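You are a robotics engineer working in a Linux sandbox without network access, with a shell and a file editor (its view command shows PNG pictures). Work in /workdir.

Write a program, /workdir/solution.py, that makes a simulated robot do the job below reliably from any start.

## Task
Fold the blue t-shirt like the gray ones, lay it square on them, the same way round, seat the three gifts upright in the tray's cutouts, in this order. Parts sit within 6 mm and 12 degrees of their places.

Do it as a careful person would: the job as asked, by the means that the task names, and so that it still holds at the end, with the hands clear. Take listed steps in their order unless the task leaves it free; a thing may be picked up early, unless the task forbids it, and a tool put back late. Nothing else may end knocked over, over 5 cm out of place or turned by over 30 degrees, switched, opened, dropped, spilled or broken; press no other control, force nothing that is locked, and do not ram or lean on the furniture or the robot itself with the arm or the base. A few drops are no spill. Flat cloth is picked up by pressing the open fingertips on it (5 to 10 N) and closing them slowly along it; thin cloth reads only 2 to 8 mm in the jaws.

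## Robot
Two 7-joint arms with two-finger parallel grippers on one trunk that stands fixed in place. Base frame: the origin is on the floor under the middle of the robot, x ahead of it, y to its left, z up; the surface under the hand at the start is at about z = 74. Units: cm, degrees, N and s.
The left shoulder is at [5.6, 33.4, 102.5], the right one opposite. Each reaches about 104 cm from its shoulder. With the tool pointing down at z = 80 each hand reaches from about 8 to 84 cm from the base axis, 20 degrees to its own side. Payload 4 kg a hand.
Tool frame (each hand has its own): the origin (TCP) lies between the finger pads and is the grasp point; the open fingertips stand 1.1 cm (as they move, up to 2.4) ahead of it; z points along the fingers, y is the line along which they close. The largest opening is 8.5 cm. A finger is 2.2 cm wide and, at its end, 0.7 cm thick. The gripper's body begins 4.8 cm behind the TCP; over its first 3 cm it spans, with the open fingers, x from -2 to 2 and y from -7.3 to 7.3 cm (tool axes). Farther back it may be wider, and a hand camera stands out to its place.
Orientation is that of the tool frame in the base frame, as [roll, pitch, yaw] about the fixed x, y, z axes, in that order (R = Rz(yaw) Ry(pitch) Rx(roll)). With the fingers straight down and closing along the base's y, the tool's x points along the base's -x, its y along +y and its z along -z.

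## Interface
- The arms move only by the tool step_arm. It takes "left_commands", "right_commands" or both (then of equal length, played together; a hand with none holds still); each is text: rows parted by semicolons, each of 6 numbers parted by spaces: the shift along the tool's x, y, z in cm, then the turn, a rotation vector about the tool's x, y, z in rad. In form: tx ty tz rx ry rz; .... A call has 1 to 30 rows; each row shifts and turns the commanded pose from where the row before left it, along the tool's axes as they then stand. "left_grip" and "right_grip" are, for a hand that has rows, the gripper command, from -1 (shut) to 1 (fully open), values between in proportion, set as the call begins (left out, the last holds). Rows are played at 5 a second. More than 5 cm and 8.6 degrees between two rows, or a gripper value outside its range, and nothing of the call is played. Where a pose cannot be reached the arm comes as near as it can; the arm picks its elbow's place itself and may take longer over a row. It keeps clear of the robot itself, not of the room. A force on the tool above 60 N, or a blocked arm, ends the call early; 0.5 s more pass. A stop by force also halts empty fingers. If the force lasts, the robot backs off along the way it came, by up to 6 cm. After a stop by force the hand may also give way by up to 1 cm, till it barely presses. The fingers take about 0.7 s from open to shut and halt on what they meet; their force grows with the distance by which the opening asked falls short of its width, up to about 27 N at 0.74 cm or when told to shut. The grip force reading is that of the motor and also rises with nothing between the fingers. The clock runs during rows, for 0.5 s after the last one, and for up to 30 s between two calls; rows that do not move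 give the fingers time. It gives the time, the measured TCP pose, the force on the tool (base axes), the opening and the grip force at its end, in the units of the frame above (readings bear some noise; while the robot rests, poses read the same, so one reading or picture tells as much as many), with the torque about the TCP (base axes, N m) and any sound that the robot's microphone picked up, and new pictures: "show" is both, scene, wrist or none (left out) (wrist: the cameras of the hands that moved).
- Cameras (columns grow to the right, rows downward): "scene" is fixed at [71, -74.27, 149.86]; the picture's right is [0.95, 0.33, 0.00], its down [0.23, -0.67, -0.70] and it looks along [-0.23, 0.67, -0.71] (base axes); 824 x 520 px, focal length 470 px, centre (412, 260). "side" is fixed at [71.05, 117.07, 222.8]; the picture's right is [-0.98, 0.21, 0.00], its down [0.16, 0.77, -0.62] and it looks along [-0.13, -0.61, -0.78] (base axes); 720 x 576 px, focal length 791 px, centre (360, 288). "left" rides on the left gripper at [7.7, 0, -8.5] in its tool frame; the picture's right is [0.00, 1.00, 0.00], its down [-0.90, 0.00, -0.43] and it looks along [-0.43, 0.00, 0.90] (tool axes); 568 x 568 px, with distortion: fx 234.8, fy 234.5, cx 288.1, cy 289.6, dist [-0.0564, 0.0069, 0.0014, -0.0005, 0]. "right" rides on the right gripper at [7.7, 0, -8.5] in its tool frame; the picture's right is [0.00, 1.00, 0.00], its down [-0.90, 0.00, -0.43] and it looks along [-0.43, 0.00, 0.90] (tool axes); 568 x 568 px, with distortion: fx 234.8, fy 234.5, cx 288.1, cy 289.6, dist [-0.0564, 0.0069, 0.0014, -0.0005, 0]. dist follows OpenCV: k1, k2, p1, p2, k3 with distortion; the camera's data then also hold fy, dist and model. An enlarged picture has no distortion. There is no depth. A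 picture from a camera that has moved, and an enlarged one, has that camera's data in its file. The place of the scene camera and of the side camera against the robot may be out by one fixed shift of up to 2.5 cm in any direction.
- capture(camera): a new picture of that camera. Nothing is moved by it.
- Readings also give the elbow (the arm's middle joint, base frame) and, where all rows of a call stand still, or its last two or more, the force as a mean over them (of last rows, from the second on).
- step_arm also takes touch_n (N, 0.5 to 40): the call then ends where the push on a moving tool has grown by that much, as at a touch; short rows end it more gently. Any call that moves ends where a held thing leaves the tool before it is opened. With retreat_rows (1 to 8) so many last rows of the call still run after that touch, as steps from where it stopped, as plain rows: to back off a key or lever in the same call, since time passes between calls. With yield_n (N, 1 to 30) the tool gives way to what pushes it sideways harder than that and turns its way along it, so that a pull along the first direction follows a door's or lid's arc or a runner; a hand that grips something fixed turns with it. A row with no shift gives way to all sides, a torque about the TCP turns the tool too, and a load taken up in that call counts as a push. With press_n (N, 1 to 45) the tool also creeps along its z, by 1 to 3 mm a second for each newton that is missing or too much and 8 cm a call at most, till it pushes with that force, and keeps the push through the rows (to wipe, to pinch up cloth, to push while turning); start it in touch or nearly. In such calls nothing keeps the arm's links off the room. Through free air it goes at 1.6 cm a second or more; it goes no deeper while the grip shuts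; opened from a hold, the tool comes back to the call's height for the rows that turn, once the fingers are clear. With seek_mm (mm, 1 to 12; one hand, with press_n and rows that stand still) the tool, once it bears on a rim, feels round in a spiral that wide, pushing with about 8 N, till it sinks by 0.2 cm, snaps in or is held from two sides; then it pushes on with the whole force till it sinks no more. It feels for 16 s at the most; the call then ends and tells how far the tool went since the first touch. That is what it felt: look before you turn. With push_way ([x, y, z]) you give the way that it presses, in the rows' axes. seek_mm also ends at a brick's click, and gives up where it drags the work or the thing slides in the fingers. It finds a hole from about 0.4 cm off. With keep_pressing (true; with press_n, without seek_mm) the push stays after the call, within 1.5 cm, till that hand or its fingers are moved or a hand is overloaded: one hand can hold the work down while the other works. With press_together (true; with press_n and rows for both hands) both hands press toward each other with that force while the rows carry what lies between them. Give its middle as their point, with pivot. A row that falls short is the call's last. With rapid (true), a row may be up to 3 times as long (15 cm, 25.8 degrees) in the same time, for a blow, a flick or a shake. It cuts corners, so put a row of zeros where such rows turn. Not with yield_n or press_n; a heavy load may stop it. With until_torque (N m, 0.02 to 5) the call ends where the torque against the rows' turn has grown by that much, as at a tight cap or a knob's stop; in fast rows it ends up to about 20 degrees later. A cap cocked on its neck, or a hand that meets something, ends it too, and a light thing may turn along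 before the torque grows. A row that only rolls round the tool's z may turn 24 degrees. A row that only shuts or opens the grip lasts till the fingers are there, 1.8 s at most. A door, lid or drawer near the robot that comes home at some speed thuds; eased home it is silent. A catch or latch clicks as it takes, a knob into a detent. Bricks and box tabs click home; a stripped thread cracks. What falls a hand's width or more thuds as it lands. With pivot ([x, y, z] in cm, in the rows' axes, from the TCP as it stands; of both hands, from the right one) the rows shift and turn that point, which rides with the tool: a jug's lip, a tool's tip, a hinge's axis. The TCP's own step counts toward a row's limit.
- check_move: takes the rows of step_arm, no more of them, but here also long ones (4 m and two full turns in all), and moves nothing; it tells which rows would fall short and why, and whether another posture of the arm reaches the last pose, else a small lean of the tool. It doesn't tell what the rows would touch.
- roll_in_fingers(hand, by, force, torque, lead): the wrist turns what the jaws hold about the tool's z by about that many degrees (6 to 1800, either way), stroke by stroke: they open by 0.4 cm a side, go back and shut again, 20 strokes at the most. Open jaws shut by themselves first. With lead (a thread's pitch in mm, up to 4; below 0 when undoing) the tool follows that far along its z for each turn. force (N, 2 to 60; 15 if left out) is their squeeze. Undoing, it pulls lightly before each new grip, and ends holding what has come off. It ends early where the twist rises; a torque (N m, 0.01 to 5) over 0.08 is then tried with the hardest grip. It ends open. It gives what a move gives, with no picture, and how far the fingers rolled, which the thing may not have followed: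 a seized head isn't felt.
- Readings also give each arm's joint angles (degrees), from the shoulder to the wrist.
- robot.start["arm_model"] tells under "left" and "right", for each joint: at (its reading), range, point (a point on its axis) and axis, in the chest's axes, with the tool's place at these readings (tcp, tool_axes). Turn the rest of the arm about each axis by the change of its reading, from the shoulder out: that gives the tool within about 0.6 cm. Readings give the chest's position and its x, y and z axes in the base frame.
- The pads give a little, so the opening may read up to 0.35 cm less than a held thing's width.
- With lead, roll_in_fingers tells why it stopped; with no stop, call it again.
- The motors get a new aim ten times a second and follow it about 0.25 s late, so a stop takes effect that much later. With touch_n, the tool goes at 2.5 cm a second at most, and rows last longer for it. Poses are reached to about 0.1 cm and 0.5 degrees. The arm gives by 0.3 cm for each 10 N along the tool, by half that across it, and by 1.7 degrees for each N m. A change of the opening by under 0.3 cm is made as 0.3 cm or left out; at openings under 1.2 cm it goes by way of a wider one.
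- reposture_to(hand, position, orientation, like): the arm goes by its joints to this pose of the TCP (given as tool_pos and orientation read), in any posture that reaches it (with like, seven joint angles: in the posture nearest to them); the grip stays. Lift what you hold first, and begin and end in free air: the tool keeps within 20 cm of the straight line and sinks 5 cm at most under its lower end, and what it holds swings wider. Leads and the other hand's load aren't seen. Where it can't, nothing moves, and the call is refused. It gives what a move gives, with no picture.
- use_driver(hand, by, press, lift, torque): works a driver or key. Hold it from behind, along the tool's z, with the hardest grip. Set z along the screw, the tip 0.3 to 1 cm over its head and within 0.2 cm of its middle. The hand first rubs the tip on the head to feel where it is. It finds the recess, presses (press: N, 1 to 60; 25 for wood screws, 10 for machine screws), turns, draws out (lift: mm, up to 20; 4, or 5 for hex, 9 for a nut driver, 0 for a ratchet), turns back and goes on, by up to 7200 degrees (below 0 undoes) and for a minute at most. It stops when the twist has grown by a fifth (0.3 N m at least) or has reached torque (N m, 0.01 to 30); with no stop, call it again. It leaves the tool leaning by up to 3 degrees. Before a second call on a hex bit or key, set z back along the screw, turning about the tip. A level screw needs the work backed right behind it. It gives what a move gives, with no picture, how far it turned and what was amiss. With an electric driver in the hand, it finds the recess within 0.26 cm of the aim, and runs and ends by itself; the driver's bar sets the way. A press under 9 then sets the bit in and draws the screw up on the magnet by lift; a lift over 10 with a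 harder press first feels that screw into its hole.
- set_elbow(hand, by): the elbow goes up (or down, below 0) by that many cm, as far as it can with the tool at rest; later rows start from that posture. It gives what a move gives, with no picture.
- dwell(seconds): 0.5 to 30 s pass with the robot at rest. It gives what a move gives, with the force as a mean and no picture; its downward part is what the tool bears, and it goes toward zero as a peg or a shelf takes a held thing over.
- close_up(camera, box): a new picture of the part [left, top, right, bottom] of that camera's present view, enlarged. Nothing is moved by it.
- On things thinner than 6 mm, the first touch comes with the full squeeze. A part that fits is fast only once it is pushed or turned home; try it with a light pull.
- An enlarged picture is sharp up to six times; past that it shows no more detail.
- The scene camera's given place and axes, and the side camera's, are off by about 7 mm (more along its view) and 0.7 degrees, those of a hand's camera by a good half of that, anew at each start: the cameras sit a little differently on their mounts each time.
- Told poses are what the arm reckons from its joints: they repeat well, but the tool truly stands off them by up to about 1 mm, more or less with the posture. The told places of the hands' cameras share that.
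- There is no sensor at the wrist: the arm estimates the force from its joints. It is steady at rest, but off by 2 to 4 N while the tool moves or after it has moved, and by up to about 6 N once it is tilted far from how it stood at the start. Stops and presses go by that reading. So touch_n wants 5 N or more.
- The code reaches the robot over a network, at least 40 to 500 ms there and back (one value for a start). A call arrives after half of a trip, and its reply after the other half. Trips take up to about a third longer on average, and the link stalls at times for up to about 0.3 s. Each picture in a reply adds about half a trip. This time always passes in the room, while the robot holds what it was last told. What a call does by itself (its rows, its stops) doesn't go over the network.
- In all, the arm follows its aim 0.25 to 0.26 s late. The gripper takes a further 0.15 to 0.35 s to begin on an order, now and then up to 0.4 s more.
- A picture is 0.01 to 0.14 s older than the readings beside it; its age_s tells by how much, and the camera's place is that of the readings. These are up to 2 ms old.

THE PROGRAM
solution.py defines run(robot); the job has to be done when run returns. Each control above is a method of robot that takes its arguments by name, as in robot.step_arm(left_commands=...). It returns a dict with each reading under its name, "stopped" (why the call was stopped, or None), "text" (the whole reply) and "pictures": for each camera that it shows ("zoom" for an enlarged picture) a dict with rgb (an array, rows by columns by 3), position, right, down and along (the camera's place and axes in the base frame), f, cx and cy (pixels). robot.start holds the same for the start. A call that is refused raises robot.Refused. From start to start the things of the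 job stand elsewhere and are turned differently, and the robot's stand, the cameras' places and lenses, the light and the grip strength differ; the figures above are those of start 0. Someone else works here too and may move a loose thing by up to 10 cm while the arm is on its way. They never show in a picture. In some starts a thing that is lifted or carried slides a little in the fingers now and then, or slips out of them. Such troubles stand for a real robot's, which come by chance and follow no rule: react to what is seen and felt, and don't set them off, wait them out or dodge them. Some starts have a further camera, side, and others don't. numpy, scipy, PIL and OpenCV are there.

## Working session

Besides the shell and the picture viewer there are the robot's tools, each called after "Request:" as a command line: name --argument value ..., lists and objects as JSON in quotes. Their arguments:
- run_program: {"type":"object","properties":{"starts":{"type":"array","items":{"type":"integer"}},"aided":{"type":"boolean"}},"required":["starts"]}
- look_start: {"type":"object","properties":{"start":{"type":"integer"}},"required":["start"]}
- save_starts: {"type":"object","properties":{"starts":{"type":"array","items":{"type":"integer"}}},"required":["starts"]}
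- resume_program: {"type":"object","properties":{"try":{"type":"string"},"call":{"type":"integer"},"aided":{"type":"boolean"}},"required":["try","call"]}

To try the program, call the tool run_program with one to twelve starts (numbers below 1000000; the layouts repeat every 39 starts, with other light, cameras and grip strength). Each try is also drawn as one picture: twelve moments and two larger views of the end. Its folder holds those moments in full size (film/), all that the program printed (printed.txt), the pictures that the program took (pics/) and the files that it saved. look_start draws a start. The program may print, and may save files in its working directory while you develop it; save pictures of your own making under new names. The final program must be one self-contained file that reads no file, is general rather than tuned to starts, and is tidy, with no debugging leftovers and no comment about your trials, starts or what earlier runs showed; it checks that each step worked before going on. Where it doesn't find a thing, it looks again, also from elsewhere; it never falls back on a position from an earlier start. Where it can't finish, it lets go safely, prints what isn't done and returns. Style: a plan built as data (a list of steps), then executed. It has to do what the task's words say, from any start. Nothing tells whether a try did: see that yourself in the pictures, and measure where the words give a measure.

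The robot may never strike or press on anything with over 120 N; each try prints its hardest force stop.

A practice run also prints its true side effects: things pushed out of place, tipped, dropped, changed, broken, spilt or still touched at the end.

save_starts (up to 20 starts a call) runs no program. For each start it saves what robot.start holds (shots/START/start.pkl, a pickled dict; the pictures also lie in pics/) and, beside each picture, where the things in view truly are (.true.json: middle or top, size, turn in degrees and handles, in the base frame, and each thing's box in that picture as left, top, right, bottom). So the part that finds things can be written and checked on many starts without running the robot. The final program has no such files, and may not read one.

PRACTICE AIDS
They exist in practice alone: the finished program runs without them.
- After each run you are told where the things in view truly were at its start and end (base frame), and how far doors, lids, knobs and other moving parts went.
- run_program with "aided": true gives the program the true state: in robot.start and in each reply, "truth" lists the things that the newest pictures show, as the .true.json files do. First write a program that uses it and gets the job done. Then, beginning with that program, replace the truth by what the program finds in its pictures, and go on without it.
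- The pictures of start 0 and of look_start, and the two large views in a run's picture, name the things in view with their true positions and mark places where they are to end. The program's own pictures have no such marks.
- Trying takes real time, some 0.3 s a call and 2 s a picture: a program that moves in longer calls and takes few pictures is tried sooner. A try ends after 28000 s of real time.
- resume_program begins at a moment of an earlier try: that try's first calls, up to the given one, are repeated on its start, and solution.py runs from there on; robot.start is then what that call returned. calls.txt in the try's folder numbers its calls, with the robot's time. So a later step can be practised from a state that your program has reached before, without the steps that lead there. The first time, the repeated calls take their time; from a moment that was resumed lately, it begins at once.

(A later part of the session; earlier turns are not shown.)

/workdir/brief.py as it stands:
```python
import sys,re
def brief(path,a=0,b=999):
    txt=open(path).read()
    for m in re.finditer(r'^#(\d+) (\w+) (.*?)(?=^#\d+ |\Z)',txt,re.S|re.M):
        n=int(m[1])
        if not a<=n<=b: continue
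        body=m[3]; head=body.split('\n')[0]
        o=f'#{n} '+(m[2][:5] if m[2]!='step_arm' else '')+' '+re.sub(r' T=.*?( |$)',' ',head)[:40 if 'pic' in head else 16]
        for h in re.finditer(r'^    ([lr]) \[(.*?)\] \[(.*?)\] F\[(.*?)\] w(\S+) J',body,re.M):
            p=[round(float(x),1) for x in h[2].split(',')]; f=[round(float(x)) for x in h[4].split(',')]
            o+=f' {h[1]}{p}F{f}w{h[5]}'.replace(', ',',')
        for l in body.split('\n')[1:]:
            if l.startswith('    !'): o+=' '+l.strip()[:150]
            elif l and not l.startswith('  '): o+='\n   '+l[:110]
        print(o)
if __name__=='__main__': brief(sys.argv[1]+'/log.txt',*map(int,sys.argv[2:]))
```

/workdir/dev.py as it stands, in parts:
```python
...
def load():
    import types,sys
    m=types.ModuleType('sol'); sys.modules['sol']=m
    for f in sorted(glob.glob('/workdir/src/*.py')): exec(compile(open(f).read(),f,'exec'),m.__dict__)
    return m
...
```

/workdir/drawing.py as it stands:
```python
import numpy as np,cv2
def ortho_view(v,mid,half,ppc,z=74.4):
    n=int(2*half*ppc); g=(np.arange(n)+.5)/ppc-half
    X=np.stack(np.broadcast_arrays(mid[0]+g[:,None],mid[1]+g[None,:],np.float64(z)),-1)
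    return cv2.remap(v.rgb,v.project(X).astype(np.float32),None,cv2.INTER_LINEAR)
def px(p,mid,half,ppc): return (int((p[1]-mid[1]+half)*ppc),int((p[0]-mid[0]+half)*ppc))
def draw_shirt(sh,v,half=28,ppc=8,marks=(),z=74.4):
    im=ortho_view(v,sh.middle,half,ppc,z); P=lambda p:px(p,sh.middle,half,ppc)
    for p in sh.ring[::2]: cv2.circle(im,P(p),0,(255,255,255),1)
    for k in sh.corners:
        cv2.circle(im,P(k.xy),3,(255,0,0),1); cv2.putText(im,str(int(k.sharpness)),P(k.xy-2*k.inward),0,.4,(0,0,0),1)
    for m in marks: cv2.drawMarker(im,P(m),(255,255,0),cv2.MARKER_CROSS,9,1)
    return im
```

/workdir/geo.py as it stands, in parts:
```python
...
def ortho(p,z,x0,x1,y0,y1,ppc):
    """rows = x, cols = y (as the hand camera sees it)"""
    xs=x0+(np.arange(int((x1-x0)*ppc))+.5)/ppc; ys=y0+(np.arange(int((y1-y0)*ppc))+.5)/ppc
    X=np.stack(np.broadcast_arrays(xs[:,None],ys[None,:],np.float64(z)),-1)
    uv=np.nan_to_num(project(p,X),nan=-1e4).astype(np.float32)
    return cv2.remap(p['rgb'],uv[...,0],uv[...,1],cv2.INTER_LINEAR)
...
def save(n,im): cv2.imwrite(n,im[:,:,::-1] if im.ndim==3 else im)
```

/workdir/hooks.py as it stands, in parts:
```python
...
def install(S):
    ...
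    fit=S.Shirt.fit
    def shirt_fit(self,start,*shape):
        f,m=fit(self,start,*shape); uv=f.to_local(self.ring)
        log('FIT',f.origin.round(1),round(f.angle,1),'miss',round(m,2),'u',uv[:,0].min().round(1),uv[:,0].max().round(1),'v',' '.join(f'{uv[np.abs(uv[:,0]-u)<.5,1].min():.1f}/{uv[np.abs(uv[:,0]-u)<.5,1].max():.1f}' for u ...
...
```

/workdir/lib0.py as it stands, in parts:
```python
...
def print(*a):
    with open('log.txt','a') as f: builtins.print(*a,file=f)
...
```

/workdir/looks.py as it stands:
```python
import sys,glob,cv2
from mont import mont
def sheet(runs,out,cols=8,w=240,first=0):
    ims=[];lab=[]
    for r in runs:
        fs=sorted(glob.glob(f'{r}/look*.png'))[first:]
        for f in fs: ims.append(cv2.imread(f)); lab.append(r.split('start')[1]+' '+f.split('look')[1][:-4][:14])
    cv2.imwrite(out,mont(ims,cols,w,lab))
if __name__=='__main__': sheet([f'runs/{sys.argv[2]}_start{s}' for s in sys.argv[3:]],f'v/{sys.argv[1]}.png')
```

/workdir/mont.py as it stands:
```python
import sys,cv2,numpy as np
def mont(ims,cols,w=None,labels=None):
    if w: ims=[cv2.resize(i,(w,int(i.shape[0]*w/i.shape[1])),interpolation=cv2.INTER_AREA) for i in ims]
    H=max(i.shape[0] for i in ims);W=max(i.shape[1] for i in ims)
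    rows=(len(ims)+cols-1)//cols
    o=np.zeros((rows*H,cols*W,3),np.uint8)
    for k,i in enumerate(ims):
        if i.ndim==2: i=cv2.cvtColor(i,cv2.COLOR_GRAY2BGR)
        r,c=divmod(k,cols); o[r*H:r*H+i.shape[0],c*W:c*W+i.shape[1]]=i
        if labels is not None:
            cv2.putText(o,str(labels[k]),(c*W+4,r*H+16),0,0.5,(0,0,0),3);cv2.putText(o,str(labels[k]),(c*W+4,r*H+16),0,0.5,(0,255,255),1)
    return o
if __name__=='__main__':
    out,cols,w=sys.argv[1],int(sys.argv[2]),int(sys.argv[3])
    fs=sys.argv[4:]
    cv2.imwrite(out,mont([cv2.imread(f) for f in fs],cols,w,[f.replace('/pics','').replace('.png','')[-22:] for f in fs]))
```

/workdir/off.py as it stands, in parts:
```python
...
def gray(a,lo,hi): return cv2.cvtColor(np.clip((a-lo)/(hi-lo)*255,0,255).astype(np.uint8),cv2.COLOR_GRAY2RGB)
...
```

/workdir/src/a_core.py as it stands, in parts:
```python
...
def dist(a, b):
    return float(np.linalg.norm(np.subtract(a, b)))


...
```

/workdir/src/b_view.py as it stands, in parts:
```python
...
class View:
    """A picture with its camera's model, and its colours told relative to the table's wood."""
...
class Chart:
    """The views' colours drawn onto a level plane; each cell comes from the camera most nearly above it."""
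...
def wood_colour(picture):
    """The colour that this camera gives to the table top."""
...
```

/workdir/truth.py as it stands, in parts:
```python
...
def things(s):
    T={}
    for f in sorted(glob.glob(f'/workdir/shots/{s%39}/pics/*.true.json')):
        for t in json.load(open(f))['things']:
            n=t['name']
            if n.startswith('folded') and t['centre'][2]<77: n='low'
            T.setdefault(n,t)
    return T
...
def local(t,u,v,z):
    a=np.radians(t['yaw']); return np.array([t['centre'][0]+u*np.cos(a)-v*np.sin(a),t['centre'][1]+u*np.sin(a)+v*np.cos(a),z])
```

```bash
cd /workdir; sed -i 's/def shirt_fit(self,start,\*shape):/def shirt_fit(self,start,*shape,**k):/; s/f,m=fit(self,start,\*shape);/f,m=fit(self,start,*shape,**k);/' hooks.py; python3 -c "
from looks import sheet
sheet([f'runs/013_start{s}' for s in (78,81,101,86,83,80)],'v/a.png',cols=9,w=210)
"; python3 brief.py runs/013_start101 | tail -60
```

```text
#68  22s sim 4.1  l[62.2,46.8,86.4]F[1,-3,0]w0.31/38.7 r[61.8,-2.9,86.4]F[0,3,0]w0.27/5.4 ! stops so far: 1, the hardest at 60 N
#69  10s sim 1.8  l[73.2,37.1,79.0]F[1,0,1]w0.31/39.0 r[72.4,6.4,78.6]F[-1,0,-1]w0.27/4.9 ! stops so far: 1, the hardest at 60 N
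#70  9s sim 2.0  l[73.1,37.1,79.0]F[1,-1,0]w3.54/0.0 r[72.4,6.4,78.7]F[0,0,-1]w3.47/0.1 ! stops so far: 1, the hardest at 60 N
#71  5s sim 1.0  l[73.1,37.2,84.1]F[0,0,-1]w3.54/0.0 r[72.4,6.4,83.8]F[-2,0,-1]w3.47/0.0 ! stops so far: 1, the hardest at 60 N
#72  6s sim 4.7  l[47.0,22.1,116.1]F[0,-1,0]w3.54/0.0 r[42.1,-20.2,108.0]F[0,1,0]w3.47/0.1 ! stops so far: 1, the hardest at 60 N
#73 close 2s {'camera': 'left', 'box': [71, 0, 506
   LOOK 7 shake_out area 958 print 0 whole True hems 2 [57.6 22.9]
   FIT [73.7 22.1] 178.4 miss 2.01 u -0.8 31.4 v -18.2/18.8 -16.0/15.5 -16.1/15.7 -16.0/15.7
   FIT [73.7 22.1] 178.3 miss 2.01 u -0.8 31.4 v -18.2/18.7 -16.1/15.5 -16.1/15.7 -16.0/15.7
   FIT [57.9  2.4] 90.0 miss 4.48 u 1.2 38.6 v -16.1/15.3 -13.2/15.3 -13.4/15.6 -14.4/14.8 -17.2/13.8
   FIT [59.5  2.8] 92.6 miss 3.77 u 0.3 37.4 v -13.7/16.4 -12.1/16.5 -12.6/16.4 -14.3/15.3 -17.2/13.9
#74  5s sim 3.9  l[45.0,36.4,78.5]F[1,0,0]w2.99/0.0 r[43.9,8.7,78.4]F[-2,1,0]w2.99/0.0 ! stops so far: 1, the hardest at 60 N
#75  7s sim 1.4  l[45.0,36.3,76.7]F[0,-2,4]w2.99/0.4 r[43.9,8.7,76.6]F[-1,1,2]w2.99/0.1 ! stops so far: 1, the hardest at 60 N
#76  10s sim 2.0  l[45.1,36.4,76.7]F[0,-1,5]w0.2/39.0 r[44.0,8.7,76.6]F[0,1,3]w0.24/38.8 ! stops so far: 1, the hardest at 60 N
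#77  14s sim 2.8  l[51.5,36.6,114.4]F[1,0,-1]w0.2/39.0 r[50.2,8.6,114.2]F[0,1,0]w0.24/39.1 ! stops so far: 1, the hardest at 60 N
#78  10s sim 1.7  l[39.8,35.8,122.3]F[2,0,-1]w0.2/38.4 r[39.9,7.8,122.2]F[0,0,-2]w0.24/38.2 ! stops so far: 1, the hardest at 60 N
#79  11s sim 2.2  l[39.9,38.4,122.3]F[2,-5,-1]w0.2/39.2 r[39.7,5.3,122.2]F[-1,6,-1]w0.24/38.6 ! stops so far: 1, the hardest at 60 N | stopped in row 6 (right hand): the force on the tool changed by as much as was asked; the commanded pose now 
   >> lay_flat
#80  31s sim 5.2  l[73.1,38.2,77.8]F[1,-5,-1]w0.2/39.0 r[72.4,5.4,77.8]F[-1,4,1]w0.24/38.5 ! stops so far: 1, the hardest at 60 N
#81  13s sim 2.5  l[73.1,38.5,77.9]F[1,-1,0]w3.47/0.0 r[72.6,5.0,77.8]F[0,0,2]w3.54/0.0 ! stops so far: 1, the hardest at 60 N
#82  6s sim 1.0  l[73.0,38.5,82.9]F[1,-1,-2]w3.47/0.0 r[72.6,5.1,82.8]F[0,0,0]w3.54/0.0 ! stops so far: 1, the hardest at 60 N
#83  4s sim 4.0  l[46.9,22.3,115.9]F[2,-1,-1]w3.47/0.1 r[41.9,-20.4,108.5]F[0,0,0]w3.54/0.1 ! stops so far: 1, the hardest at 60 N
#84 close 1s {'camera': 'left', 'box': [80, 0, 513
   LOOK 8 lay_flat area 1352 print 0 whole True hems 1 [53.8 21.8]
   FIT [32.2 22.5] -3.5 miss 1.47 u -0.5 43.3 v -12.2/15.6 -20.6/23.8 -16.8/15.7 -15.1/15.2 -15.3/14.3
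   FIT [32.2 22.5] -3.5 miss 1.46 u -0.5 43.3 v -12.2/15.7 -20.5/23.9 -16.8/15.7 -15.1/15.2 -15.3/14.4
   >> fold_side right
#85  4s sim 4.2  l[41.7,60.2,108.3]F[1,0,0]w3.47/0.0 r[48.0,21.4,116.0]F[-1,-1,0]w3.54/0.1 ! stops so far: 1, the hardest at 60 N
#86  6s sim 3.5  r[44.1,1.4,78.7]F[0,2,0]w3.03/0.0 ! stops so far: 1, the hardest at 60 N
#87  6s sim 1.4  r[44.1,1.4,76.8]F[0,2,0]w3.03/0.1 ! stops so far: 1, the hardest at 60 N
#88  9s sim 2.0  r[44.1,1.4,76.8]F[0,2,0]w0.24/38.1 ! stops so far: 1, the hardest at 60 N
#89  16s sim 3.4  r[45.5,22.5,78.0]F[1,0,-1]w0.24/38.9 ! stops so far: 1, the hardest at 60 N
#90  8s sim 1.8  r[45.5,22.5,78.0]F[1,1,0]w3.57/0.1 ! stops so far: 1, the hardest at 60 N
#91  4s sim 1.2  r[45.6,22.6,83.0]F[0,2,0]w3.57/0.1 ! stops so far: 1, the hardest at 60 N
#92  4s sim 2.4  l[41.7,60.2,108.3]F[0,0,0]w3.47/0.1 r[48.1,21.5,116.0]F[-1,-1,-1]w3.57/0.0 ! stops so far: 1, the hardest at 60 N
#93 close 2s {'camera': 'right', 'box': [220, 38, 
   LOOK 9 fold_side area 998 print 0 whole False hems 1 [57.1 23.5]
#94  1s sim 1.3  l[41.7,61.9,108.3]F[0,0,-1]w3.47/0.0 r[51.4,23.2,115.9]F[0,-2,0]w3.57/0.1 ! stops so far: 1, the hardest at 60 N
#95 close 1s {'camera': 'right', 'box': [234, 60, 
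   LOOK 10 fold_side area 794 print 0 whole False hems 2 [60.7 22.8]
#96  1s sim 1.9  l[41.7,61.1,108.3]F[0,0,-1]w3.47/0.0 r[54.8,22.5,116.0]F[-1,-1,-1]w3.57/0.1 ! stops so far: 1, the hardest at 60 N
#97 close 1s {'camera': 'right', 'box': [237, 77, 
   LOOK 11 fold_side area 615 print 0 whole False hems 1 [64.  21.3]
#98  4s sim 4.2  r[68.7,2.7,78.9]F[-2,0,0]w2.96/0.0 ! stops so far: 1, the hardest at 60 N
#99  4s sim 1.5  r[68.7,2.7,77.8]F[-3,0,12]w2.99/1.3 ! stops so far: 1, the hardest at 60 N
#100  8s sim 1.8  r[68.8,3.1,77.9]F[-2,3,12]w0.27/34.6 ! stops so far: 1, the hardest at 60 N
#101  12s sim 2.0  r[72.3,15.4,78.4]F[0,-2,4]w0.31/34.3 ! stops so far: 1, the hardest at 60 N
#102  22s sim 2.7  r[72.4,15.3,78.6]F[2,-1,5]w3.54/0.1 ! stops so far: 1, the hardest at 60 N
#103  7s sim 1.0  r[72.1,15.3,82.9]F[-1,-1,-2]w3.47/0.0 ! stops so far: 1, the hardest at 60 N
#104  3s sim 3.0  l[57.9,21.5,115.9]F[0,0,-1]w3.47/0.0 r[42.0,-20.4,108.6]F[0,-1,0]w3.47/0.1 ! stops so far: 1, the hardest at 60 N
#105 close 1s {'camera': 'left', 'box': [90, 0, 494
   LOOK 12 fold_side area 778 print 0 whole False hems 0 [56.  27.5]
#106  2s sim 2.3  l[49.8,27.8,115.9]F[2,-1,-1]w3.47/0.0 r[42.0,-20.3,108.6]F[-1,-1,-1]w3.47/0.0 ! stops so far: 1, the hardest at 60 N
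#107 close 1s {'camera': 'left', 'box': [79, 0, 513
   LOOK 13 fold_side area 915 print 0 whole True hems 0 [52.9 27. ]
   FIT [32.1 23. ] 1.5 miss 4.32 u -0.6 43.6 v -9.1/11.8 -6.4/22.7 -7.0/18.4 -7.7/12.4 -8.3/10.8
   EXC Traceback (most recent call last):
   sol.Trouble: the right fold is off by 4.3 cm
#108 close 1s {'camera': 'scene', 'box': [274, 202,
   wall 6089.547422170639
```

View /workdir/v/a.png

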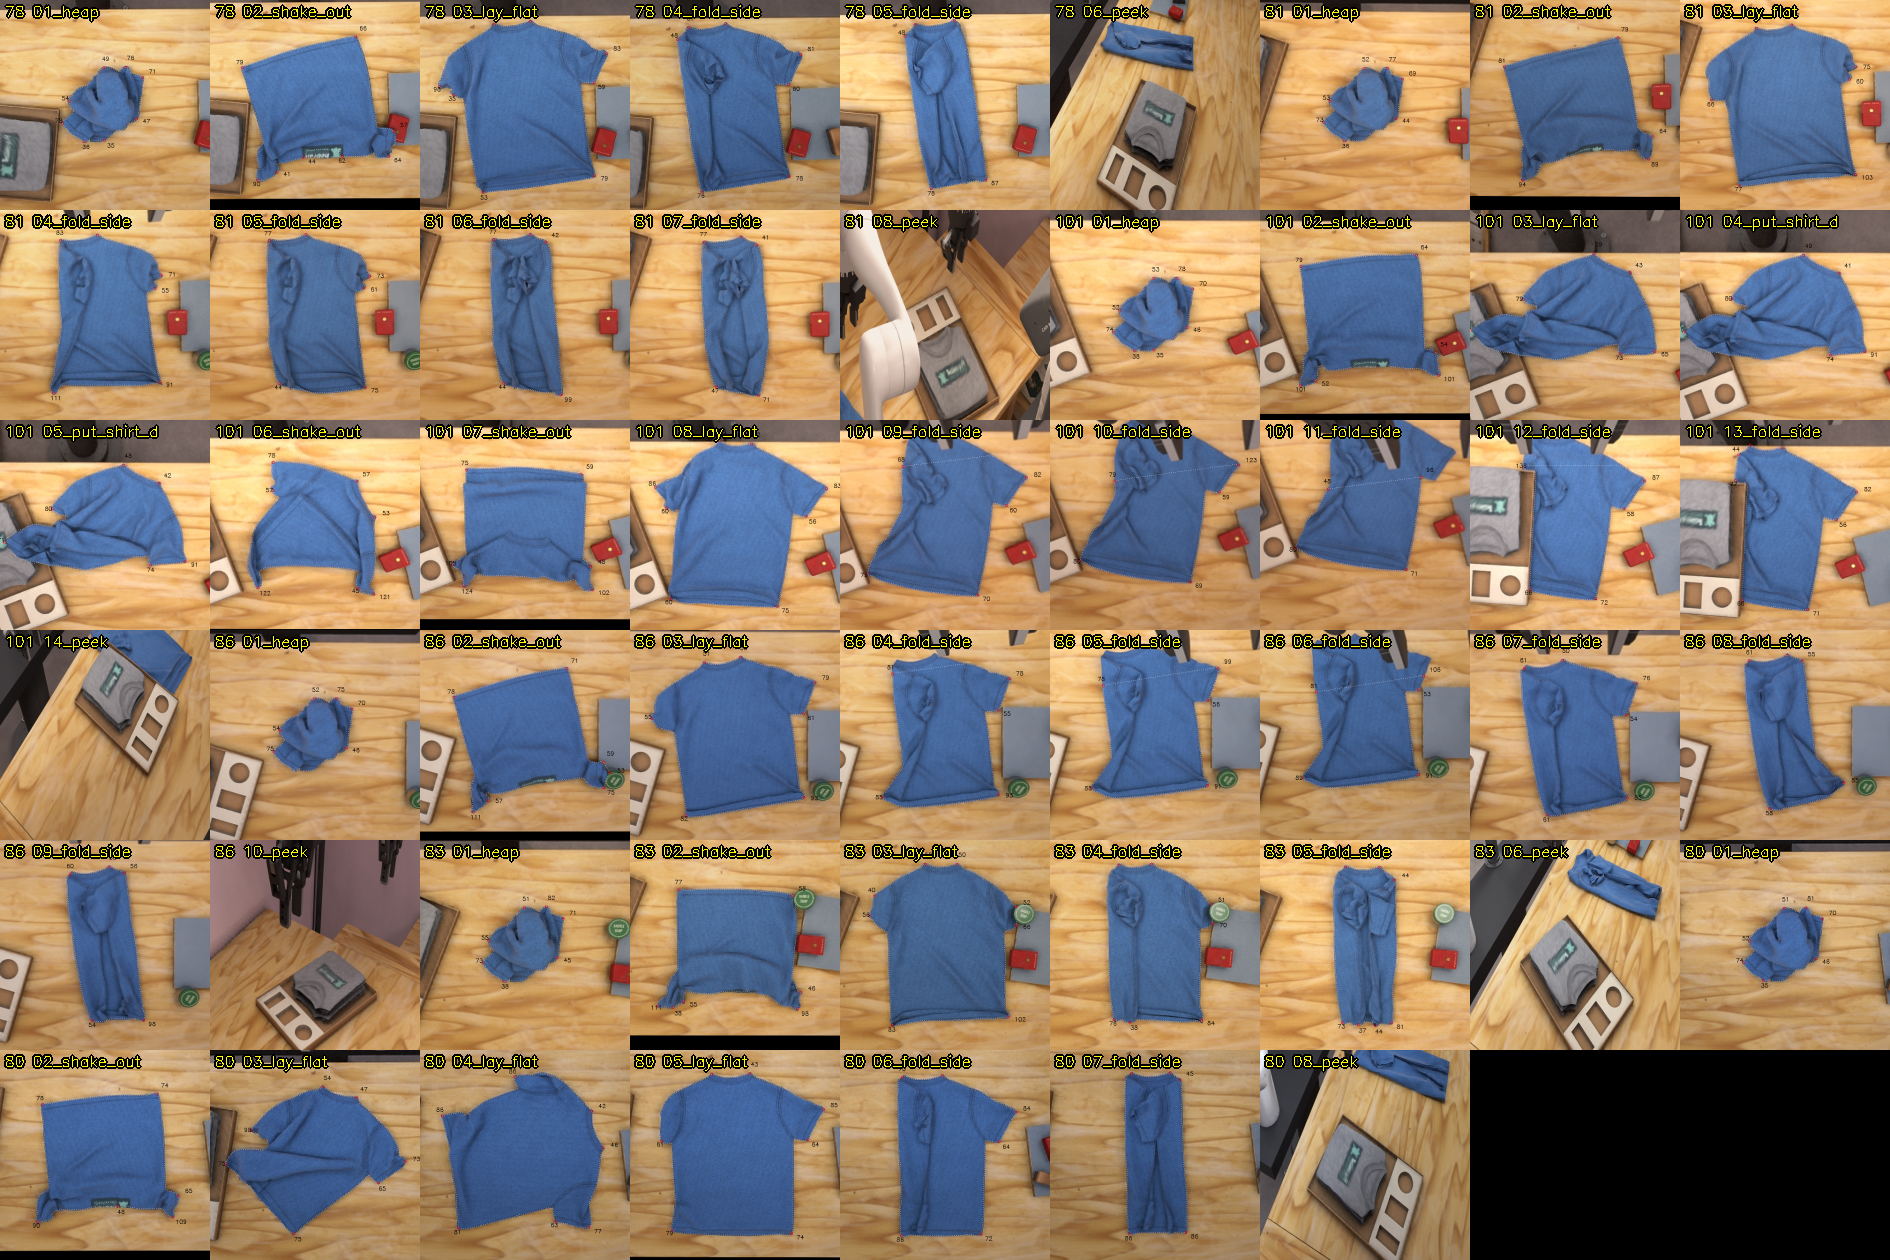

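```bash
cd /workdir; python3 brief.py runs/013_start101 1 68 | cut -c1-230 | sed 's/! stops so far: 1, the hardest at 60 N//' | grep -v FIT; echo; python3 brief.py runs/013_start80 18 34 | cut -c1-230| grep -v FIT
```

```text
#1 repos 16s sim 7.4  l[48.0,30.0,116.0]F[1,0,-1]w8.53/0.0
#2 repos 10s sim 7.6  r[48.0,-30.1,116.0]F[0,1,0]w8.53/0.0
#3  3s sim 0.8  l[48.1,30.1,115.9]F[1,-1,-1]w8.53/0.1 r[47.9,-30.0,116.0]F[0,0,0]w8.53/0.0
#4 captu 2s {'camera': 'left'} pic 006_left.png
#5 captu 2s {'camera': 'right'} pic 007_right.png
   work Frame(origin=array([32., 22.]), angle=0) tray Frame(origin=array([ 61. , -14.5]), angle=21)
#6  6s sim 3.2  l[50.9,21.1,116.0]F[1,1,-1]w8.53/0.2 r[41.9,-19.9,108.0]F[0,1,1]w8.53/0.0
#7 close 2s {'camera': 'left', 'box': [69, 0, 504
   LOOK 1 heap area 287 print 0 whole True hems 0 [56.9 21.1]
   >> shake_out
#8  15s sim 4.1  l[50.9,29.5,78.5]F[1,0,-1]w3.03/0.1 r[61.3,11.6,78.4]F[-1,0,1]w3.03/0.0
#9  20s sim 1.5  l[51.0,29.7,76.6]F[0,-1,2]w3.03/0.1 r[61.4,11.7,76.7]F[-1,2,3]w3.03/0.1
#10  73s sim 6.2  l[51.0,29.6,76.6]F[0,0,2]w0.31/8.2 r[61.4,11.7,76.7]F[0,0,3]w0.31/8.2
#11  13s sim 1.2  l[51.0,29.6,77.1]F[0,0,0]w0.31/7.9 r[61.3,11.6,77.1]F[-1,-1,0]w0.31/8.1
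#12  22s sim 2.9  l[50.6,29.9,114.5]F[2,-1,-1]w0.31/8.2 r[60.6,11.5,114.0]F[-1,0,-2]w0.31/8.1
#13  14s sim 2.7  l[40.0,32.5,122.4]F[0,-1,-2]w0.31/7.9 r[39.7,11.2,122.3]F[-2,0,-1]w0.31/7.6
#14  35s sim 6.6  l[40.0,47.1,122.3]F[1,-3,-1]w0.31/8.1 r[39.8,-3.4,122.3]F[-1,3,-2]w0.31/8.7
#15  5s sim 1.0  l[40.0,48.0,122.3]F[1,-5,0]w0.31/7.7 r[39.8,-4.3,122.3]F[-1,5,-1]w0.37/9.2
#16  24s sim 4.0  l[62.3,47.3,86.2]F[1,-3,-1]w0.31/7.4 r[61.8,-3.2,86.3]F[0,3,0]w0.31/8.3
#17  16s sim 2.0  l[73.2,37.0,78.9]F[0,0,-2]w0.31/7.7 r[72.4,6.6,78.7]F[-1,-2,-1]w0.31/7.4
#18  15s sim 2.0  l[73.2,37.0,78.9]F[0,0,-1]w3.54/0.0 r[72.4,6.7,78.6]F[-1,-2,-1]w3.54/0.1
#19  7s sim 1.0  l[73.2,37.0,83.9]F[1,-1,-2]w3.54/0.1 r[72.4,6.7,83.7]F[-1,0,-1]w3.54/0.0
#20  11s sim 3.8  l[47.2,22.2,115.9]F[1,0,-1]w3.54/0.1 r[42.1,-20.1,107.9]F[0,0,-1]w3.54/0.1
#21 close 2s {'camera': 'left', 'box': [69, 0, 503
   LOOK 2 shake_out area 964 print 0 whole True hems 2 [56.6 21.7]
#22  5s sim 4.5  l[41.8,34.0,78.3]F[2,-2,0]w3.03/0.2 r[44.3,6.3,78.4]F[0,1,1]w3.03/0.1
#23  8s sim 1.4  l[41.9,33.9,76.5]F[-1,0,5]w3.03/0.2 r[44.3,6.3,76.6]F[0,0,3]w3.03/0.5
#24  32s sim 2.0  l[42.1,34.0,76.6]F[1,0,6]w0.24/38.7 r[44.3,6.3,76.6]F[0,0,4]w0.17/38.9
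#25  29s sim 2.8  l[48.5,34.8,114.2]F[1,0,-1]w0.24/39.1 r[50.9,7.0,114.3]F[-1,0,1]w0.17/37.9
#26  9s sim 1.6  l[40.0,36.0,122.2]F[1,0,-1]w0.24/38.8 r[39.9,7.8,122.3]F[-1,0,2]w0.17/38.3
#27  22s sim 2.0  l[40.1,37.9,122.2]F[0,-4,-1]w0.24/38.7 r[39.8,6.0,122.3]F[-1,4,0]w0.17/38.6 ! stopped in row 6 (right hand): the force on the tool changed by as much as was asked; the commanded pose now lies on the row's line, a
   >> lay_flat
#28  111s sim 5.2  l[73.0,37.4,77.7]F[2,-3,-1]w0.24/39.3 r[72.0,6.3,77.5]F[-1,2,0]w0.17/39.1
#29  44s sim 2.1  l[72.9,37.5,77.7]F[2,-1,-1]w3.54/0.0 r[72.1,6.1,77.5]F[-1,1,0]w3.47/0.0
#30  20s sim 1.0  l[72.9,37.5,82.8]F[1,0,-1]w3.54/0.0 r[72.1,6.1,82.5]F[-2,1,-1]w3.47/0.1
#31  71s sim 3.8  l[47.0,22.1,115.9]F[1,0,-1]w3.54/0.0 r[41.8,-20.3,108.3]F[-1,2,-1]w3.47/0.0
#32 close 3s {'camera': 'left', 'box': [73, 0, 509
   LOOK 3 lay_flat area 872 print 0 whole True hems 0 [48.2 13.6]
   >> shake_out
#33  13s sim 3.9  l[56.7,33.8,78.6]F[1,-1,-1]w3.03/0.0 r[52.6,-12.8,80.1]F[-2,-3,28]w3.09/3.1
#34  10s sim 1.3  l[56.7,33.8,77.8]F[0,0,0]w3.03/0.0 r[52.6,-12.8,80.3]F[-1,-3,9]w2.99/1.4 ! stopped in row 3 (right hand): the force on the tool changed by as much as was asked; the commanded pose now lies on the row's line, as f
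#35  8s sim 1.3  l[56.8,33.4,76.6]F[1,0,2]w3.03/0.6
#36  42s sim 6.2  l[56.9,33.4,76.6]F[1,0,4]w0.37/9.1 r[52.6,-12.7,80.4]F[-1,-1,7]w0.0/28.8
#37  9s sim 1.2  l[56.8,33.4,77.0]F[1,0,-1]w0.37/8.1
   spreading the shirt: the right hand holds no cloth
   >> put_shirt_down
#38  15s sim 2.8  l[56.8,33.4,77.1]F[1,0,-1]w3.57/0.2 r[52.7,-12.7,80.3]F[1,0,6]w3.54/0.3
#39  4s sim 1.0  l[56.9,33.4,82.2]F[1,0,0]w3.54/0.1 r[52.6,-12.8,85.1]F[0,-1,0]w3.47/0.0
#40  4s sim 3.1  l[42.2,13.6,116.0]F[0,0,0]w3.54/0.1 r[41.9,-24.4,107.8]F[0,0,1]w3.47/0.2
#41 close 2s {'camera': 'left', 'box': [74, 0, 507
   LOOK 4 put_shirt_down area 858 print 0 whole True hems 0 [48.3 13.8]
   >> shake_out
#42  14s sim 4.1  l[56.9,33.8,80.6]F[0,0,-2]w3.03/0.1 r[53.0,-11.4,80.8]F[-1,0,0]w2.99/0.0  | stopped in row 15 (right hand): the force on the tool passed its limit at 60 N (the readings are f
   spreading the shirt: a move ended early: stopped in row 15 (right hand): the force on the tool passed its limi
   >> put_shirt_down
#43  8s sim 1.8  l[57.0,33.7,80.9]F[1,0,-1]w3.57/0.0 r[53.1,-11.3,80.8]F[-1,0,0]w3.47/0.2 
#44  4s sim 1.1  l[57.0,33.7,86.0]F[1,-1,0]w3.57/0.1 r[53.1,-11.4,85.8]F[0,0,0]w3.47/0.0 
#45  2s sim 3.0  l[42.1,13.8,116.3]F[0,0,-1]w3.57/0.1 r[42.0,-24.1,108.1]F[0,1,1]w3.47/0.0 
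#46 close 1s {'camera': 'left', 'box': [72, 0, 500
   LOOK 5 put_shirt_down area 857 print 0 whole True hems 0 [48.3 13.8]
   >> shake_out
#47  5s sim 3.9  l[57.1,33.7,78.9]F[1,0,0]w3.03/0.2 r[53.5,-11.0,80.1]F[-2,-1,29]w3.13/3.7 
#48  8s sim 1.3  l[57.1,33.7,78.2]F[2,0,0]w3.03/0.0 r[53.6,-11.0,80.3]F[-1,0,8]w3.03/1.7  | stopped in row 3 (right hand): the force on the tool changed by as much as was asked; the commanded 
#49  8s sim 1.4  l[56.9,33.8,76.6]F[1,1,1]w3.03/0.3 
#50  68s sim 6.2  l[57.0,33.7,76.6]F[0,0,2]w0.37/10.5 r[53.5,-10.8,80.4]F[-3,2,9]w0.17/14.8 
#51  16s sim 1.2  l[57.0,33.8,77.1]F[-1,0,-1]w0.37/10.6 
#52  25s sim 2.8  l[53.4,35.0,114.5]F[1,0,-2]w0.37/10.6 r[49.9,-9.8,114.1]F[0,0,-1]w0.2/4.8 
#53  15s sim 2.6  l[39.9,44.4,122.4]F[0,-1,-1]w0.37/10.9 r[39.6,-0.7,122.0]F[1,-1,-1]w0.2/4.6 
#54  16s sim 3.0  l[39.8,48.0,122.4]F[1,-1,0]w0.37/10.3 r[39.6,-4.3,122.0]F[-1,2,0]w0.2/4.9 
#55  29s sim 4.7  l[62.0,47.3,86.4]F[1,0,0]w0.37/10.1 r[61.9,-3.2,86.2]F[-1,2,1]w0.2/3.9 
#56  15s sim 2.6  l[72.9,37.0,78.9]F[0,-1,-1]w0.37/10.2 r[72.4,6.7,78.6]F[0,-1,2]w0.2/5.2 
#57  11s sim 2.0  l[72.9,37.0,78.9]F[0,-1,-1]w3.47/0.0 r[72.4,6.7,78.6]F[0,-1,2]w3.54/0.0 
#58  5s sim 1.0  l[73.0,37.0,83.9]F[1,-1,0]w3.47/0.1 r[72.4,6.7,83.7]F[0,-1,1]w3.54/0.0 
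#59  7s sim 4.2  l[47.0,22.0,116.0]F[1,0,0]w3.47/0.0 r[41.9,-20.1,107.6]F[-1,0,1]w3.54/0.0 
#60 close 1s {'camera': 'left', 'box': [68, 0, 505
   LOOK 6 shake_out area 792 print 0 whole True hems 0 [54.8 23.5]
   >> shake_out
#61  6s sim 4.1  l[72.1,37.5,78.5]F[1,0,0]w2.96/0.1 r[39.4,13.5,78.2]F[0,1,1]w2.99/0.0 
#62  8s sim 1.4  l[72.1,37.6,76.6]F[1,0,3]w2.96/0.3 r[39.5,13.5,76.6]F[-1,-2,6]w3.03/0.2 
#63  38s sim 6.2  l[72.2,37.5,76.7]F[1,-1,4]w0.31/38.6 r[39.6,13.5,76.6]F[2,0,7]w0.31/7.4 
#64  8s sim 1.2  r[39.5,13.4,76.8]F[2,0,0]w0.31/6.2 
#65  21s sim 3.6  l[70.8,36.5,114.2]F[1,0,-2]w0.31/38.9 r[38.7,12.3,114.0]F[-1,0,1]w0.31/5.9 
#66  21s sim 4.0  l[39.8,42.3,122.3]F[1,0,-1]w0.31/38.6 r[39.6,1.2,122.0]F[-1,1,0]w0.31/5.3 
#67  15s sim 3.2  l[39.9,47.5,122.2]F[1,-5,0]w0.31/39.2 r[39.5,-3.8,122.1]F[-1,5,-1]w0.27/5.5  | stopped in row 12 (left hand): the force on the tool changed by as much as was asked; the comma
#68  22s sim 4.1  l[62.2,46.8,86.4]F[1,-3,0]w0.31/38.7 r[61.8,-2.9,86.4]F[0,3,0]w0.27/5.4 

#18  27s sim 3.0  l[69.4,20.0,78.8]F[-1,0,-2]w3.49/0.2 r[69.5,-10.2,79.0]F[1,1,2]w3.55/0.0
#19  7s sim 1.3  l[69.5,20.0,83.9]F[0,-1,-1]w3.49/0.1 r[69.4,-10.3,84.0]F[1,1,0]w3.55/0.0
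#20  11s sim 3.2  l[43.5,5.0,115.9]F[1,0,-1]w3.49/0.1 r[41.9,-33.3,108.1]F[2,0,1]w3.55/0.0
#21 close 4s {'camera': 'left', 'box': [71, 0, 509
   LOOK 2 shake_out area 980 print 1 whole True hems 2 [53.6  4.4]
#22  16s sim 5.2  l[38.3,16.7,78.3]F[1,-1,0]w3.01/0.0 r[41.0,-10.8,78.7]F[3,1,2]w3.04/0.0
#23  22s sim 1.7  l[38.3,16.7,76.5]F[-1,0,5]w3.01/0.5 r[41.0,-10.8,76.7]F[2,1,2]w3.04/0.2
#24  127s sim 6.5  l[38.5,16.7,76.6]F[0,0,5]w0.29/25.7 r[41.0,-10.8,76.8]F[2,1,2]w0.29/4.1
#25  31s sim 1.4  r[40.9,-10.8,77.4]F[2,1,2]w0.29/3.9
#26  55s sim 3.3  l[45.3,17.4,114.3]F[0,0,-1]w0.29/25.5 r[48.0,-10.2,114.7]F[2,1,2]w0.29/3.5
#27  13s sim 2.0  l[36.4,18.9,122.3]F[0,0,0]w0.29/25.9 r[36.4,-9.0,122.7]F[1,0,1]w0.29/3.8
#28  12s sim 2.2  l[36.3,20.6,122.3]F[0,-4,-1]w0.29/26.0 r[36.5,-10.9,122.7]F[1,4,2]w0.29/4.0 ! stopped in row 6 (right hand): the force on the tool changed by as much as was asked; the commanded pose now lies on the row's line, a
   >> lay_flat
#29  27s sim 5.5  l[69.5,20.5,77.8]F[0,-5,0]w0.29/25.6 r[69.5,-10.3,77.9]F[0,4,3]w0.32/4.0
#30  12s sim 2.4  l[69.5,20.6,77.7]F[1,0,-1]w3.49/0.1 r[69.5,-10.6,77.8]F[1,1,2]w3.52/0.0
#31  6s sim 1.4  l[69.5,20.6,82.8]F[-1,0,1]w3.49/0.0 r[69.5,-10.5,82.8]F[0,2,2]w3.52/0.0
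#32  25s sim 4.1  l[43.6,5.2,115.8]F[0,0,-1]w3.49/0.0 r[41.8,-33.2,108.2]F[1,1,1]w3.52/0.0
#33 close 2s {'camera': 'left', 'box': [75, 0, 513
   LOOK 3 lay_flat area 1045 print 0 whole True hems 1 [47.5 -1.6]
#34  7s sim 6.2  l[49.3,21.2,78.6]F[1,0,-1]w3.01/0.0 r[66.8,-6.9,78.7]F[1,1,1]w3.01/0.1
```

```bash
cd /workdir; cat off.py truth.py geo.py | head -80; ls runs/008_start1/pics; python3 - <<'E'
from truth import things
for t in things(1): print(t)
E
```

```text
import dev,geo,glob,numpy as np,cv2
from truth import things,local,rect
from mont import mont
S=dev.load(); globals().update({k:v for k,v in S.__dict__.items() if not k.startswith('__')})
np.set_printoptions(precision=2,suppress=True,linewidth=200)
def pics(run,kind): return sorted(glob.glob(f'{run}/pics/*_{kind}.png'))
def gray(a,lo,hi): return cv2.cvtColor(np.clip((a-lo)/(hi-lo)*255,0,255).astype(np.uint8),cv2.COLOR_GRAY2RGB)
def feat(c): return np.dstack([np.clip((a-lo)/(hi-lo)*255,0,255) for a,lo,hi in((c.bright,-1.2,.5),(c.green,-.6,.6),(c.blue,-.5,1.6))]).astype(np.uint8)
import json,glob,numpy as np
def things(s):
    T={}
    for f in sorted(glob.glob(f'/workdir/shots/{s%39}/pics/*.true.json')):
        for t in json.load(open(f))['things']:
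            n=t['name']
            if n.startswith('folded') and t['centre'][2]<77: n='low'
            T.setdefault(n,t)
    return T
def rect(t):
    a=np.radians(t['yaw']); R=np.array([[np.cos(a),-np.sin(a)],[np.sin(a),np.cos(a)]])
    return np.array(t['centre'][:2])+(np.array([[1,1],[1,-1],[-1,-1],[-1,1]])*np.array(t['size'][:2])/2)@R.T
def local(t,u,v,z):
    a=np.radians(t['yaw']); return np.array([t['centre'][0]+u*np.cos(a)-v*np.sin(a),t['centre'][1]+u*np.sin(a)+v*np.cos(a),z])
import numpy as np, cv2, json
def load(path):
    p=json.load(open(path.replace('.png','.json')))
    p={k:(np.array(v,float) if isinstance(v,list) else v) for k,v in p.items()}
    p['rgb']=cv2.imread(path)[:,:,::-1].copy()
    return p
def project(p,X):
    d=np.asarray(X,float)-p['position']
    z=d@p['along']; zz=np.where(z>1e-3,z,np.nan)
    x=d@p['right']/zz; y=d@p['down']/zz
    if p.get('dist') is not None:
        k1,k2,p1,p2,k3=p['dist']; r2=x*x+y*y
        k=1+r2*(k1+r2*(k2+r2*k3))
        x,y=x*k+2*p1*x*y+p2*(r2+2*x*x), y*k+p1*(r2+2*y*y)+2*p2*x*y
    return np.stack([p['cx']+p['f']*x,p['cy']+p.get('fy',p['f'])*y],-1)
def rays(p,uv):
    uv=np.asarray(uv,float)
    x0=(uv[...,0]-p['cx'])/p['f']; y0=(uv[...,1]-p['cy'])/p.get('fy',p['f'])
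    x,y=x0,y0
    if p.get('dist') is not None:
        k1,k2,p1,p2,k3=p['dist']
        for _ in range(12):
            r2=x*x+y*y; k=1+r2*(k1+r2*(k2+r2*k3))
            x,y=(x0-2*p1*x*y-p2*(r2+2*x*x))/k,(y0-p1*(r2+2*y*y)-2*p2*x*y)/k
    return x[...,None]*p['right']+y[...,None]*p['down']+p['along']
def onplane(p,uv,z):
    r=rays(p,uv); t=(z-p['position'][2])/r[...,2]
    return p['position']+r*t[...,None]
def ortho(p,z,x0,x1,y0,y1,ppc):
    """rows = x, cols = y (as the hand camera sees it)"""
    xs=x0+(np.arange(int((x1-x0)*ppc))+.5)/ppc; ys=y0+(np.arange(int((y1-y0)*ppc))+.5)/ppc
    X=np.stack(np.broadcast_arrays(xs[:,None],ys[None,:],np.float64(z)),-1)
    uv=np.nan_to_num(project(p,X),nan=-1e4).astype(np.float32)
    return cv2.remap(p['rgb'],uv[...,0],uv[...,1],cv2.INTER_LINEAR)
def grid(im,x0,y0,ppc,step=10):
    im=im.copy()
    for x in range(int(np.ceil(x0/step))*step,int(x0+im.shape[0]/ppc)+1,step):
        r=int((x-x0)*ppc); im[r:r+1,::3]=0; cv2.putText(im,str(x),(0,r),0,0.4,(255,0,0),1)
    for y in range(int(np.ceil(y0/step))*step,int(y0+im.shape[1]/ppc)+1,step):
        c=int((y-y0)*ppc); im[::3,c:c+1]=0; cv2.putText(im,str(y),(c,10),0,0.4,(255,0,0),1)
    return im
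def save(n,im): cv2.imwrite(n,im[:,:,::-1] if im.ndim==3 else im)
000_left.json
000_left.png
000_right.json
000_right.png
000_scene.json
000_scene.png
000_side.json
000_side.png
005_left.json
005_left.png
006_right.json
006_right.png
007_right.json
007_right.png
008_zoom.json
008_zoom.png
009_left.json
009_left.png
009_right.json
009_right.png
011_zoom.json
011_zoom.png
012_zoom.json
012_zoom.png
013_left.json
013_left.png
013_right.json
013_right.png
014_left.json
014_left.png
014_right.json
014_right.png
016_left.json
016_left.png
blue t-shirt
gift tray
soap tin
coin purse
suede brush
folded gray t-shirt
gift board
low
```

```bash
cd /workdir; ls runs/008_start1/pics | grep png | tr '\n' ' '; python3 - <<'E'
from off import *
for k,t in things(1).items(): print(k,{a:b for a,b in t.items() if a not in('name','box')})
for f in sorted(glob.glob('runs/008_start1/pics/*.png')):
    p=geo.load(f); print(f[-14:],p['rgb'].shape,p['position'].round(1),p['along'].round(2),round(p['f']))
E
```

```text
000_left.png 000_right.png 000_scene.png 000_side.png 005_left.png 006_right.png 007_right.png 008_zoom.png 009_left.png 009_right.png 011_zoom.png 012_zoom.png 013_left.png 013_right.png 014_left.png 014_right.png 016_left.png blue t-shirt {'centre': [51.7, -0.9, 77.2], 'corners': [[41.9, 3.5, 74.2], [58.8, -10.8, 74.4], [61.8, -6.0, 74.4], [46.9, 10.8, 74.8]], 'top_z': 85.1, 'own_corners': [[59.6, -0.4, 74.1], [52.4, -1.3, 74.1], [46.8, 8.9, 74.1], [57.2, -8.6, 74.1]], 'lies_open': 0.2, 'neck': [43.3, 1.3, 74.5]}
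gift tray {'centre': [53.5, -43.0, 74.9], 'size': [24.0, 35.0, 1.8], 'yaw': -105.0, 'tilt': 0, 'foot_top_z': [74.0, 75.8]}
soap tin {'centre': [58.0, 31.9, 76.5], 'size': [5.2, 5.2, 2.6], 'yaw': -171.0, 'tilt': 0, 'foot_top_z': [75.2, 77.8]}
coin purse {'centre': [56.0, 22.4, 75.8], 'size': [4.6, 6.6, 2.2], 'yaw': -3.0, 'tilt': 13, 'foot_top_z': [74.0, 77.7]}
suede brush {'centre': [52.2, 47.4, 75.5], 'size': [3.0, 7.0, 2.7], 'yaw': 76.0, 'tilt': 84, 'foot_top_z': [73.9, 77.1]}
folded gray t-shirt {'centre': [48.3, -41.8, 77.5], 'size': [18.9, 22.9, 2.1], 'yaw': -104.0, 'tilt': 0, 'foot_top_z': [76.5, 78.6]}
gift board {'centre': [59.3, 33.8, 74.6], 'size': [19.0, 19.0, 1.2], 'yaw': -93.0, 'tilt': 0, 'foot_top_z': [74.0, 75.2]}
low {'centre': [48.7, -42.3, 75.4], 'size': [18.9, 22.9, 2.1], 'yaw': -105.0, 'tilt': 0, 'foot_top_z': [74.2, 76.6]}
s/000_left.png (568, 568, 3) [ 35.2  16.6 115.3] [ 0.43  0.   -0.9 ] 235
/000_right.png (568, 568, 3) [ 34.2 -19.1 117.2] [ 0.43  0.   -0.9 ] 235
/000_scene.png (520, 824, 3) [ 85.9 -84.9 148.5] [-0.38  0.6  -0.7 ] 487
s/000_side.png (576, 720, 3) [ 47.6  72.4 162.6] [-0.02 -0.65 -0.76] 504
s/005_left.png (568, 568, 3) [ 55.7  29.9 125.5] [-0.43 -0.   -0.9 ] 235
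/006_right.png (568, 568, 3) [ 55.7 -30.1 125.6] [-0.43  0.   -0.9 ] 235
/007_right.png (568, 568, 3) [ 53.4  -1.  118.5] [-0.43  0.   -0.9 ] 235
s/008_zoom.png (568, 568, 3) [ 53.4  -1.  118.6] [-0.43  0.   -0.9 ] 587
s/009_left.png (568, 568, 3) [ 61.   33.8 112.3] [-0.43  0.   -0.9 ] 235
/009_right.png (568, 568, 3) [ 55.2 -43.  116.6] [-0.43  0.   -0.9 ] 235
s/011_zoom.png (568, 568, 3) [ 55.2 -43.  116.6] [-0.43  0.   -0.9 ] 420
s/012_zoom.png (568, 568, 3) [ 61.   33.8 112.3] [-0.43  0.   -0.9 ] 453
s/013_left.png (568, 568, 3) [61.7 32.  98.3] [-0.43  0.   -0.9 ] 235
/013_right.png (568, 568, 3) [ 70.1 -47.6 100.6] [-0.42  0.12 -0.9 ] 235
s/014_left.png (568, 568, 3) [66.6 22.6 98.2] [-0.43  0.   -0.9 ] 235
/014_right.png (568, 568, 3) [ 65.9 -48.  100.6] [-0.11  0.42 -0.9 ] 235
s/016_left.png (568, 568, 3) [59.7 47.6 98.4] [-0.43 -0.   -0.9 ] 235
```

```bash
cd /workdir; cat > gdata.py <<'E'
from off import *
RUNS=[0,1,3,5,7,8,10,11,15,22,23,27]
NAMES={'tin':'soap tin','purse':'coin purse','brush':'suede brush'}
def allpics(s): return [(f,geo.load(f)) for f in sorted(glob.glob(f'runs/008_start{s}/pics/*.png')) if not f.endswith(('scene.png','side.png'))]
def woods(s):
    P=allpics(s); return {h:wood_colour([p for f,p in P if f.endswith(h+'.png') and p['position'][2]>124][0]) for h in HANDS}
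def low_views(s,hand): return [p for f,p in allpics(s) if f.endswith(hand+'.png') and p['position'][2]<102]
def over(s,name):
    t=things(s)[NAMES[name]]; return min(low_views(s,'left'),key=lambda p:dist(p['position'][:2],t['centre'][:2])),t
E
python3 - <<'E'
from gdata import *
ims=[];lab=[]
for s in RUNS:
    W=woods(s)
    for n in ('brush','purse','tin'):
        p,t=over(s,n); c=np.array(t['centre'][:2])
        im=geo.ortho(p,t['foot_top_z'][1]-.3,c[0]-6,c[0]+6,c[1]-6,c[1]+6,16)
        ims.append(im[:,:,::-1]); lab.append(f"{s} t{t['tilt']} d{dist(p['position'][:2],c):.0f}")
order=[i for k in range(3) for i in range(k,len(ims),3)]
cv2.imwrite('v/a.png',mont([ims[i] for i in order],9,192,[lab[i] for i in order]))
E
```

```text
(no output)
```

View /workdir/v/a.png

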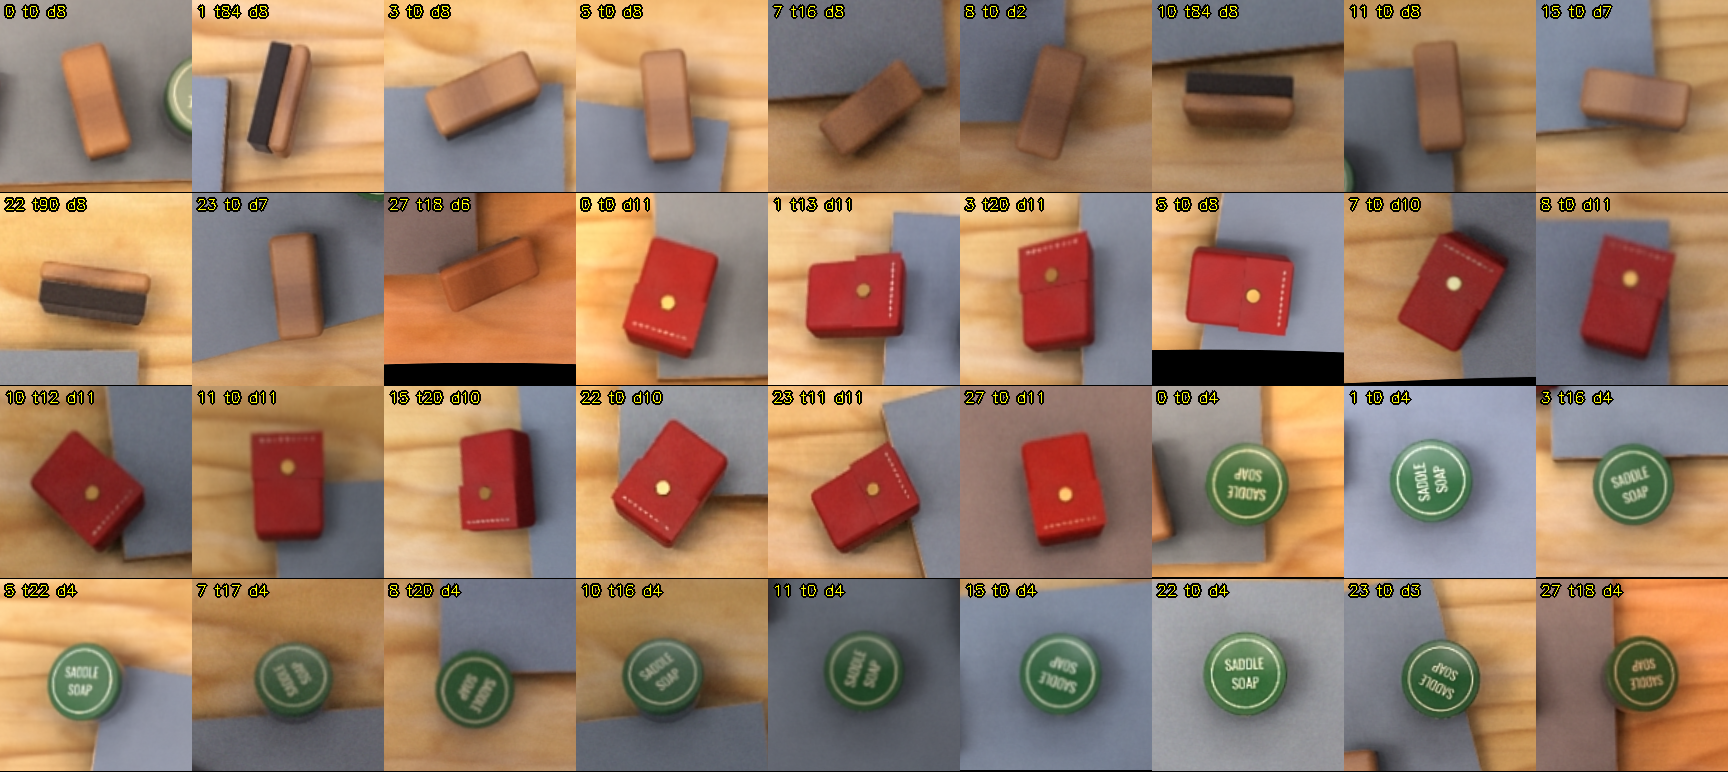

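```bash
cd /workdir; python3 - <<'E'
from gdata import *
A=[];B=[];C=[];D=[]
for s in RUNS[:12]:
    W=woods(s)
    p,t=over(s,'brush'); c=np.array(t['centre'][:2])
    ch=Chart([View(p,W['left'])],t['foot_top_z'][1]-.3,c-6,c+6,12)
    A.append(gray(ch.green,-.25,.1)); B.append(gray(ch.bright,-1.2,.3)); C.append(gray(ch.blue,-.5,.6))
    T=things(s)['gift tray']; p=low_views(s,'right')[0]; c=local(T,0,12.3,0)[:2]
    D.append(geo.ortho(p,75.55,c[0]-13,c[0]+13,c[1]-13,c[1]+13,11))
m=np.vstack([np.hstack(x) for x in (A,B,C)])
d=np.vstack([np.hstack(D[:6]),np.hstack(D[6:])]); d=cv2.resize(d,(m.shape[1],int(d.shape[0]*m.shape[1]/d.shape[1])))
geo.save('v/a.png',np.vstack([m,d]))
E
```

```text
(no output)
```

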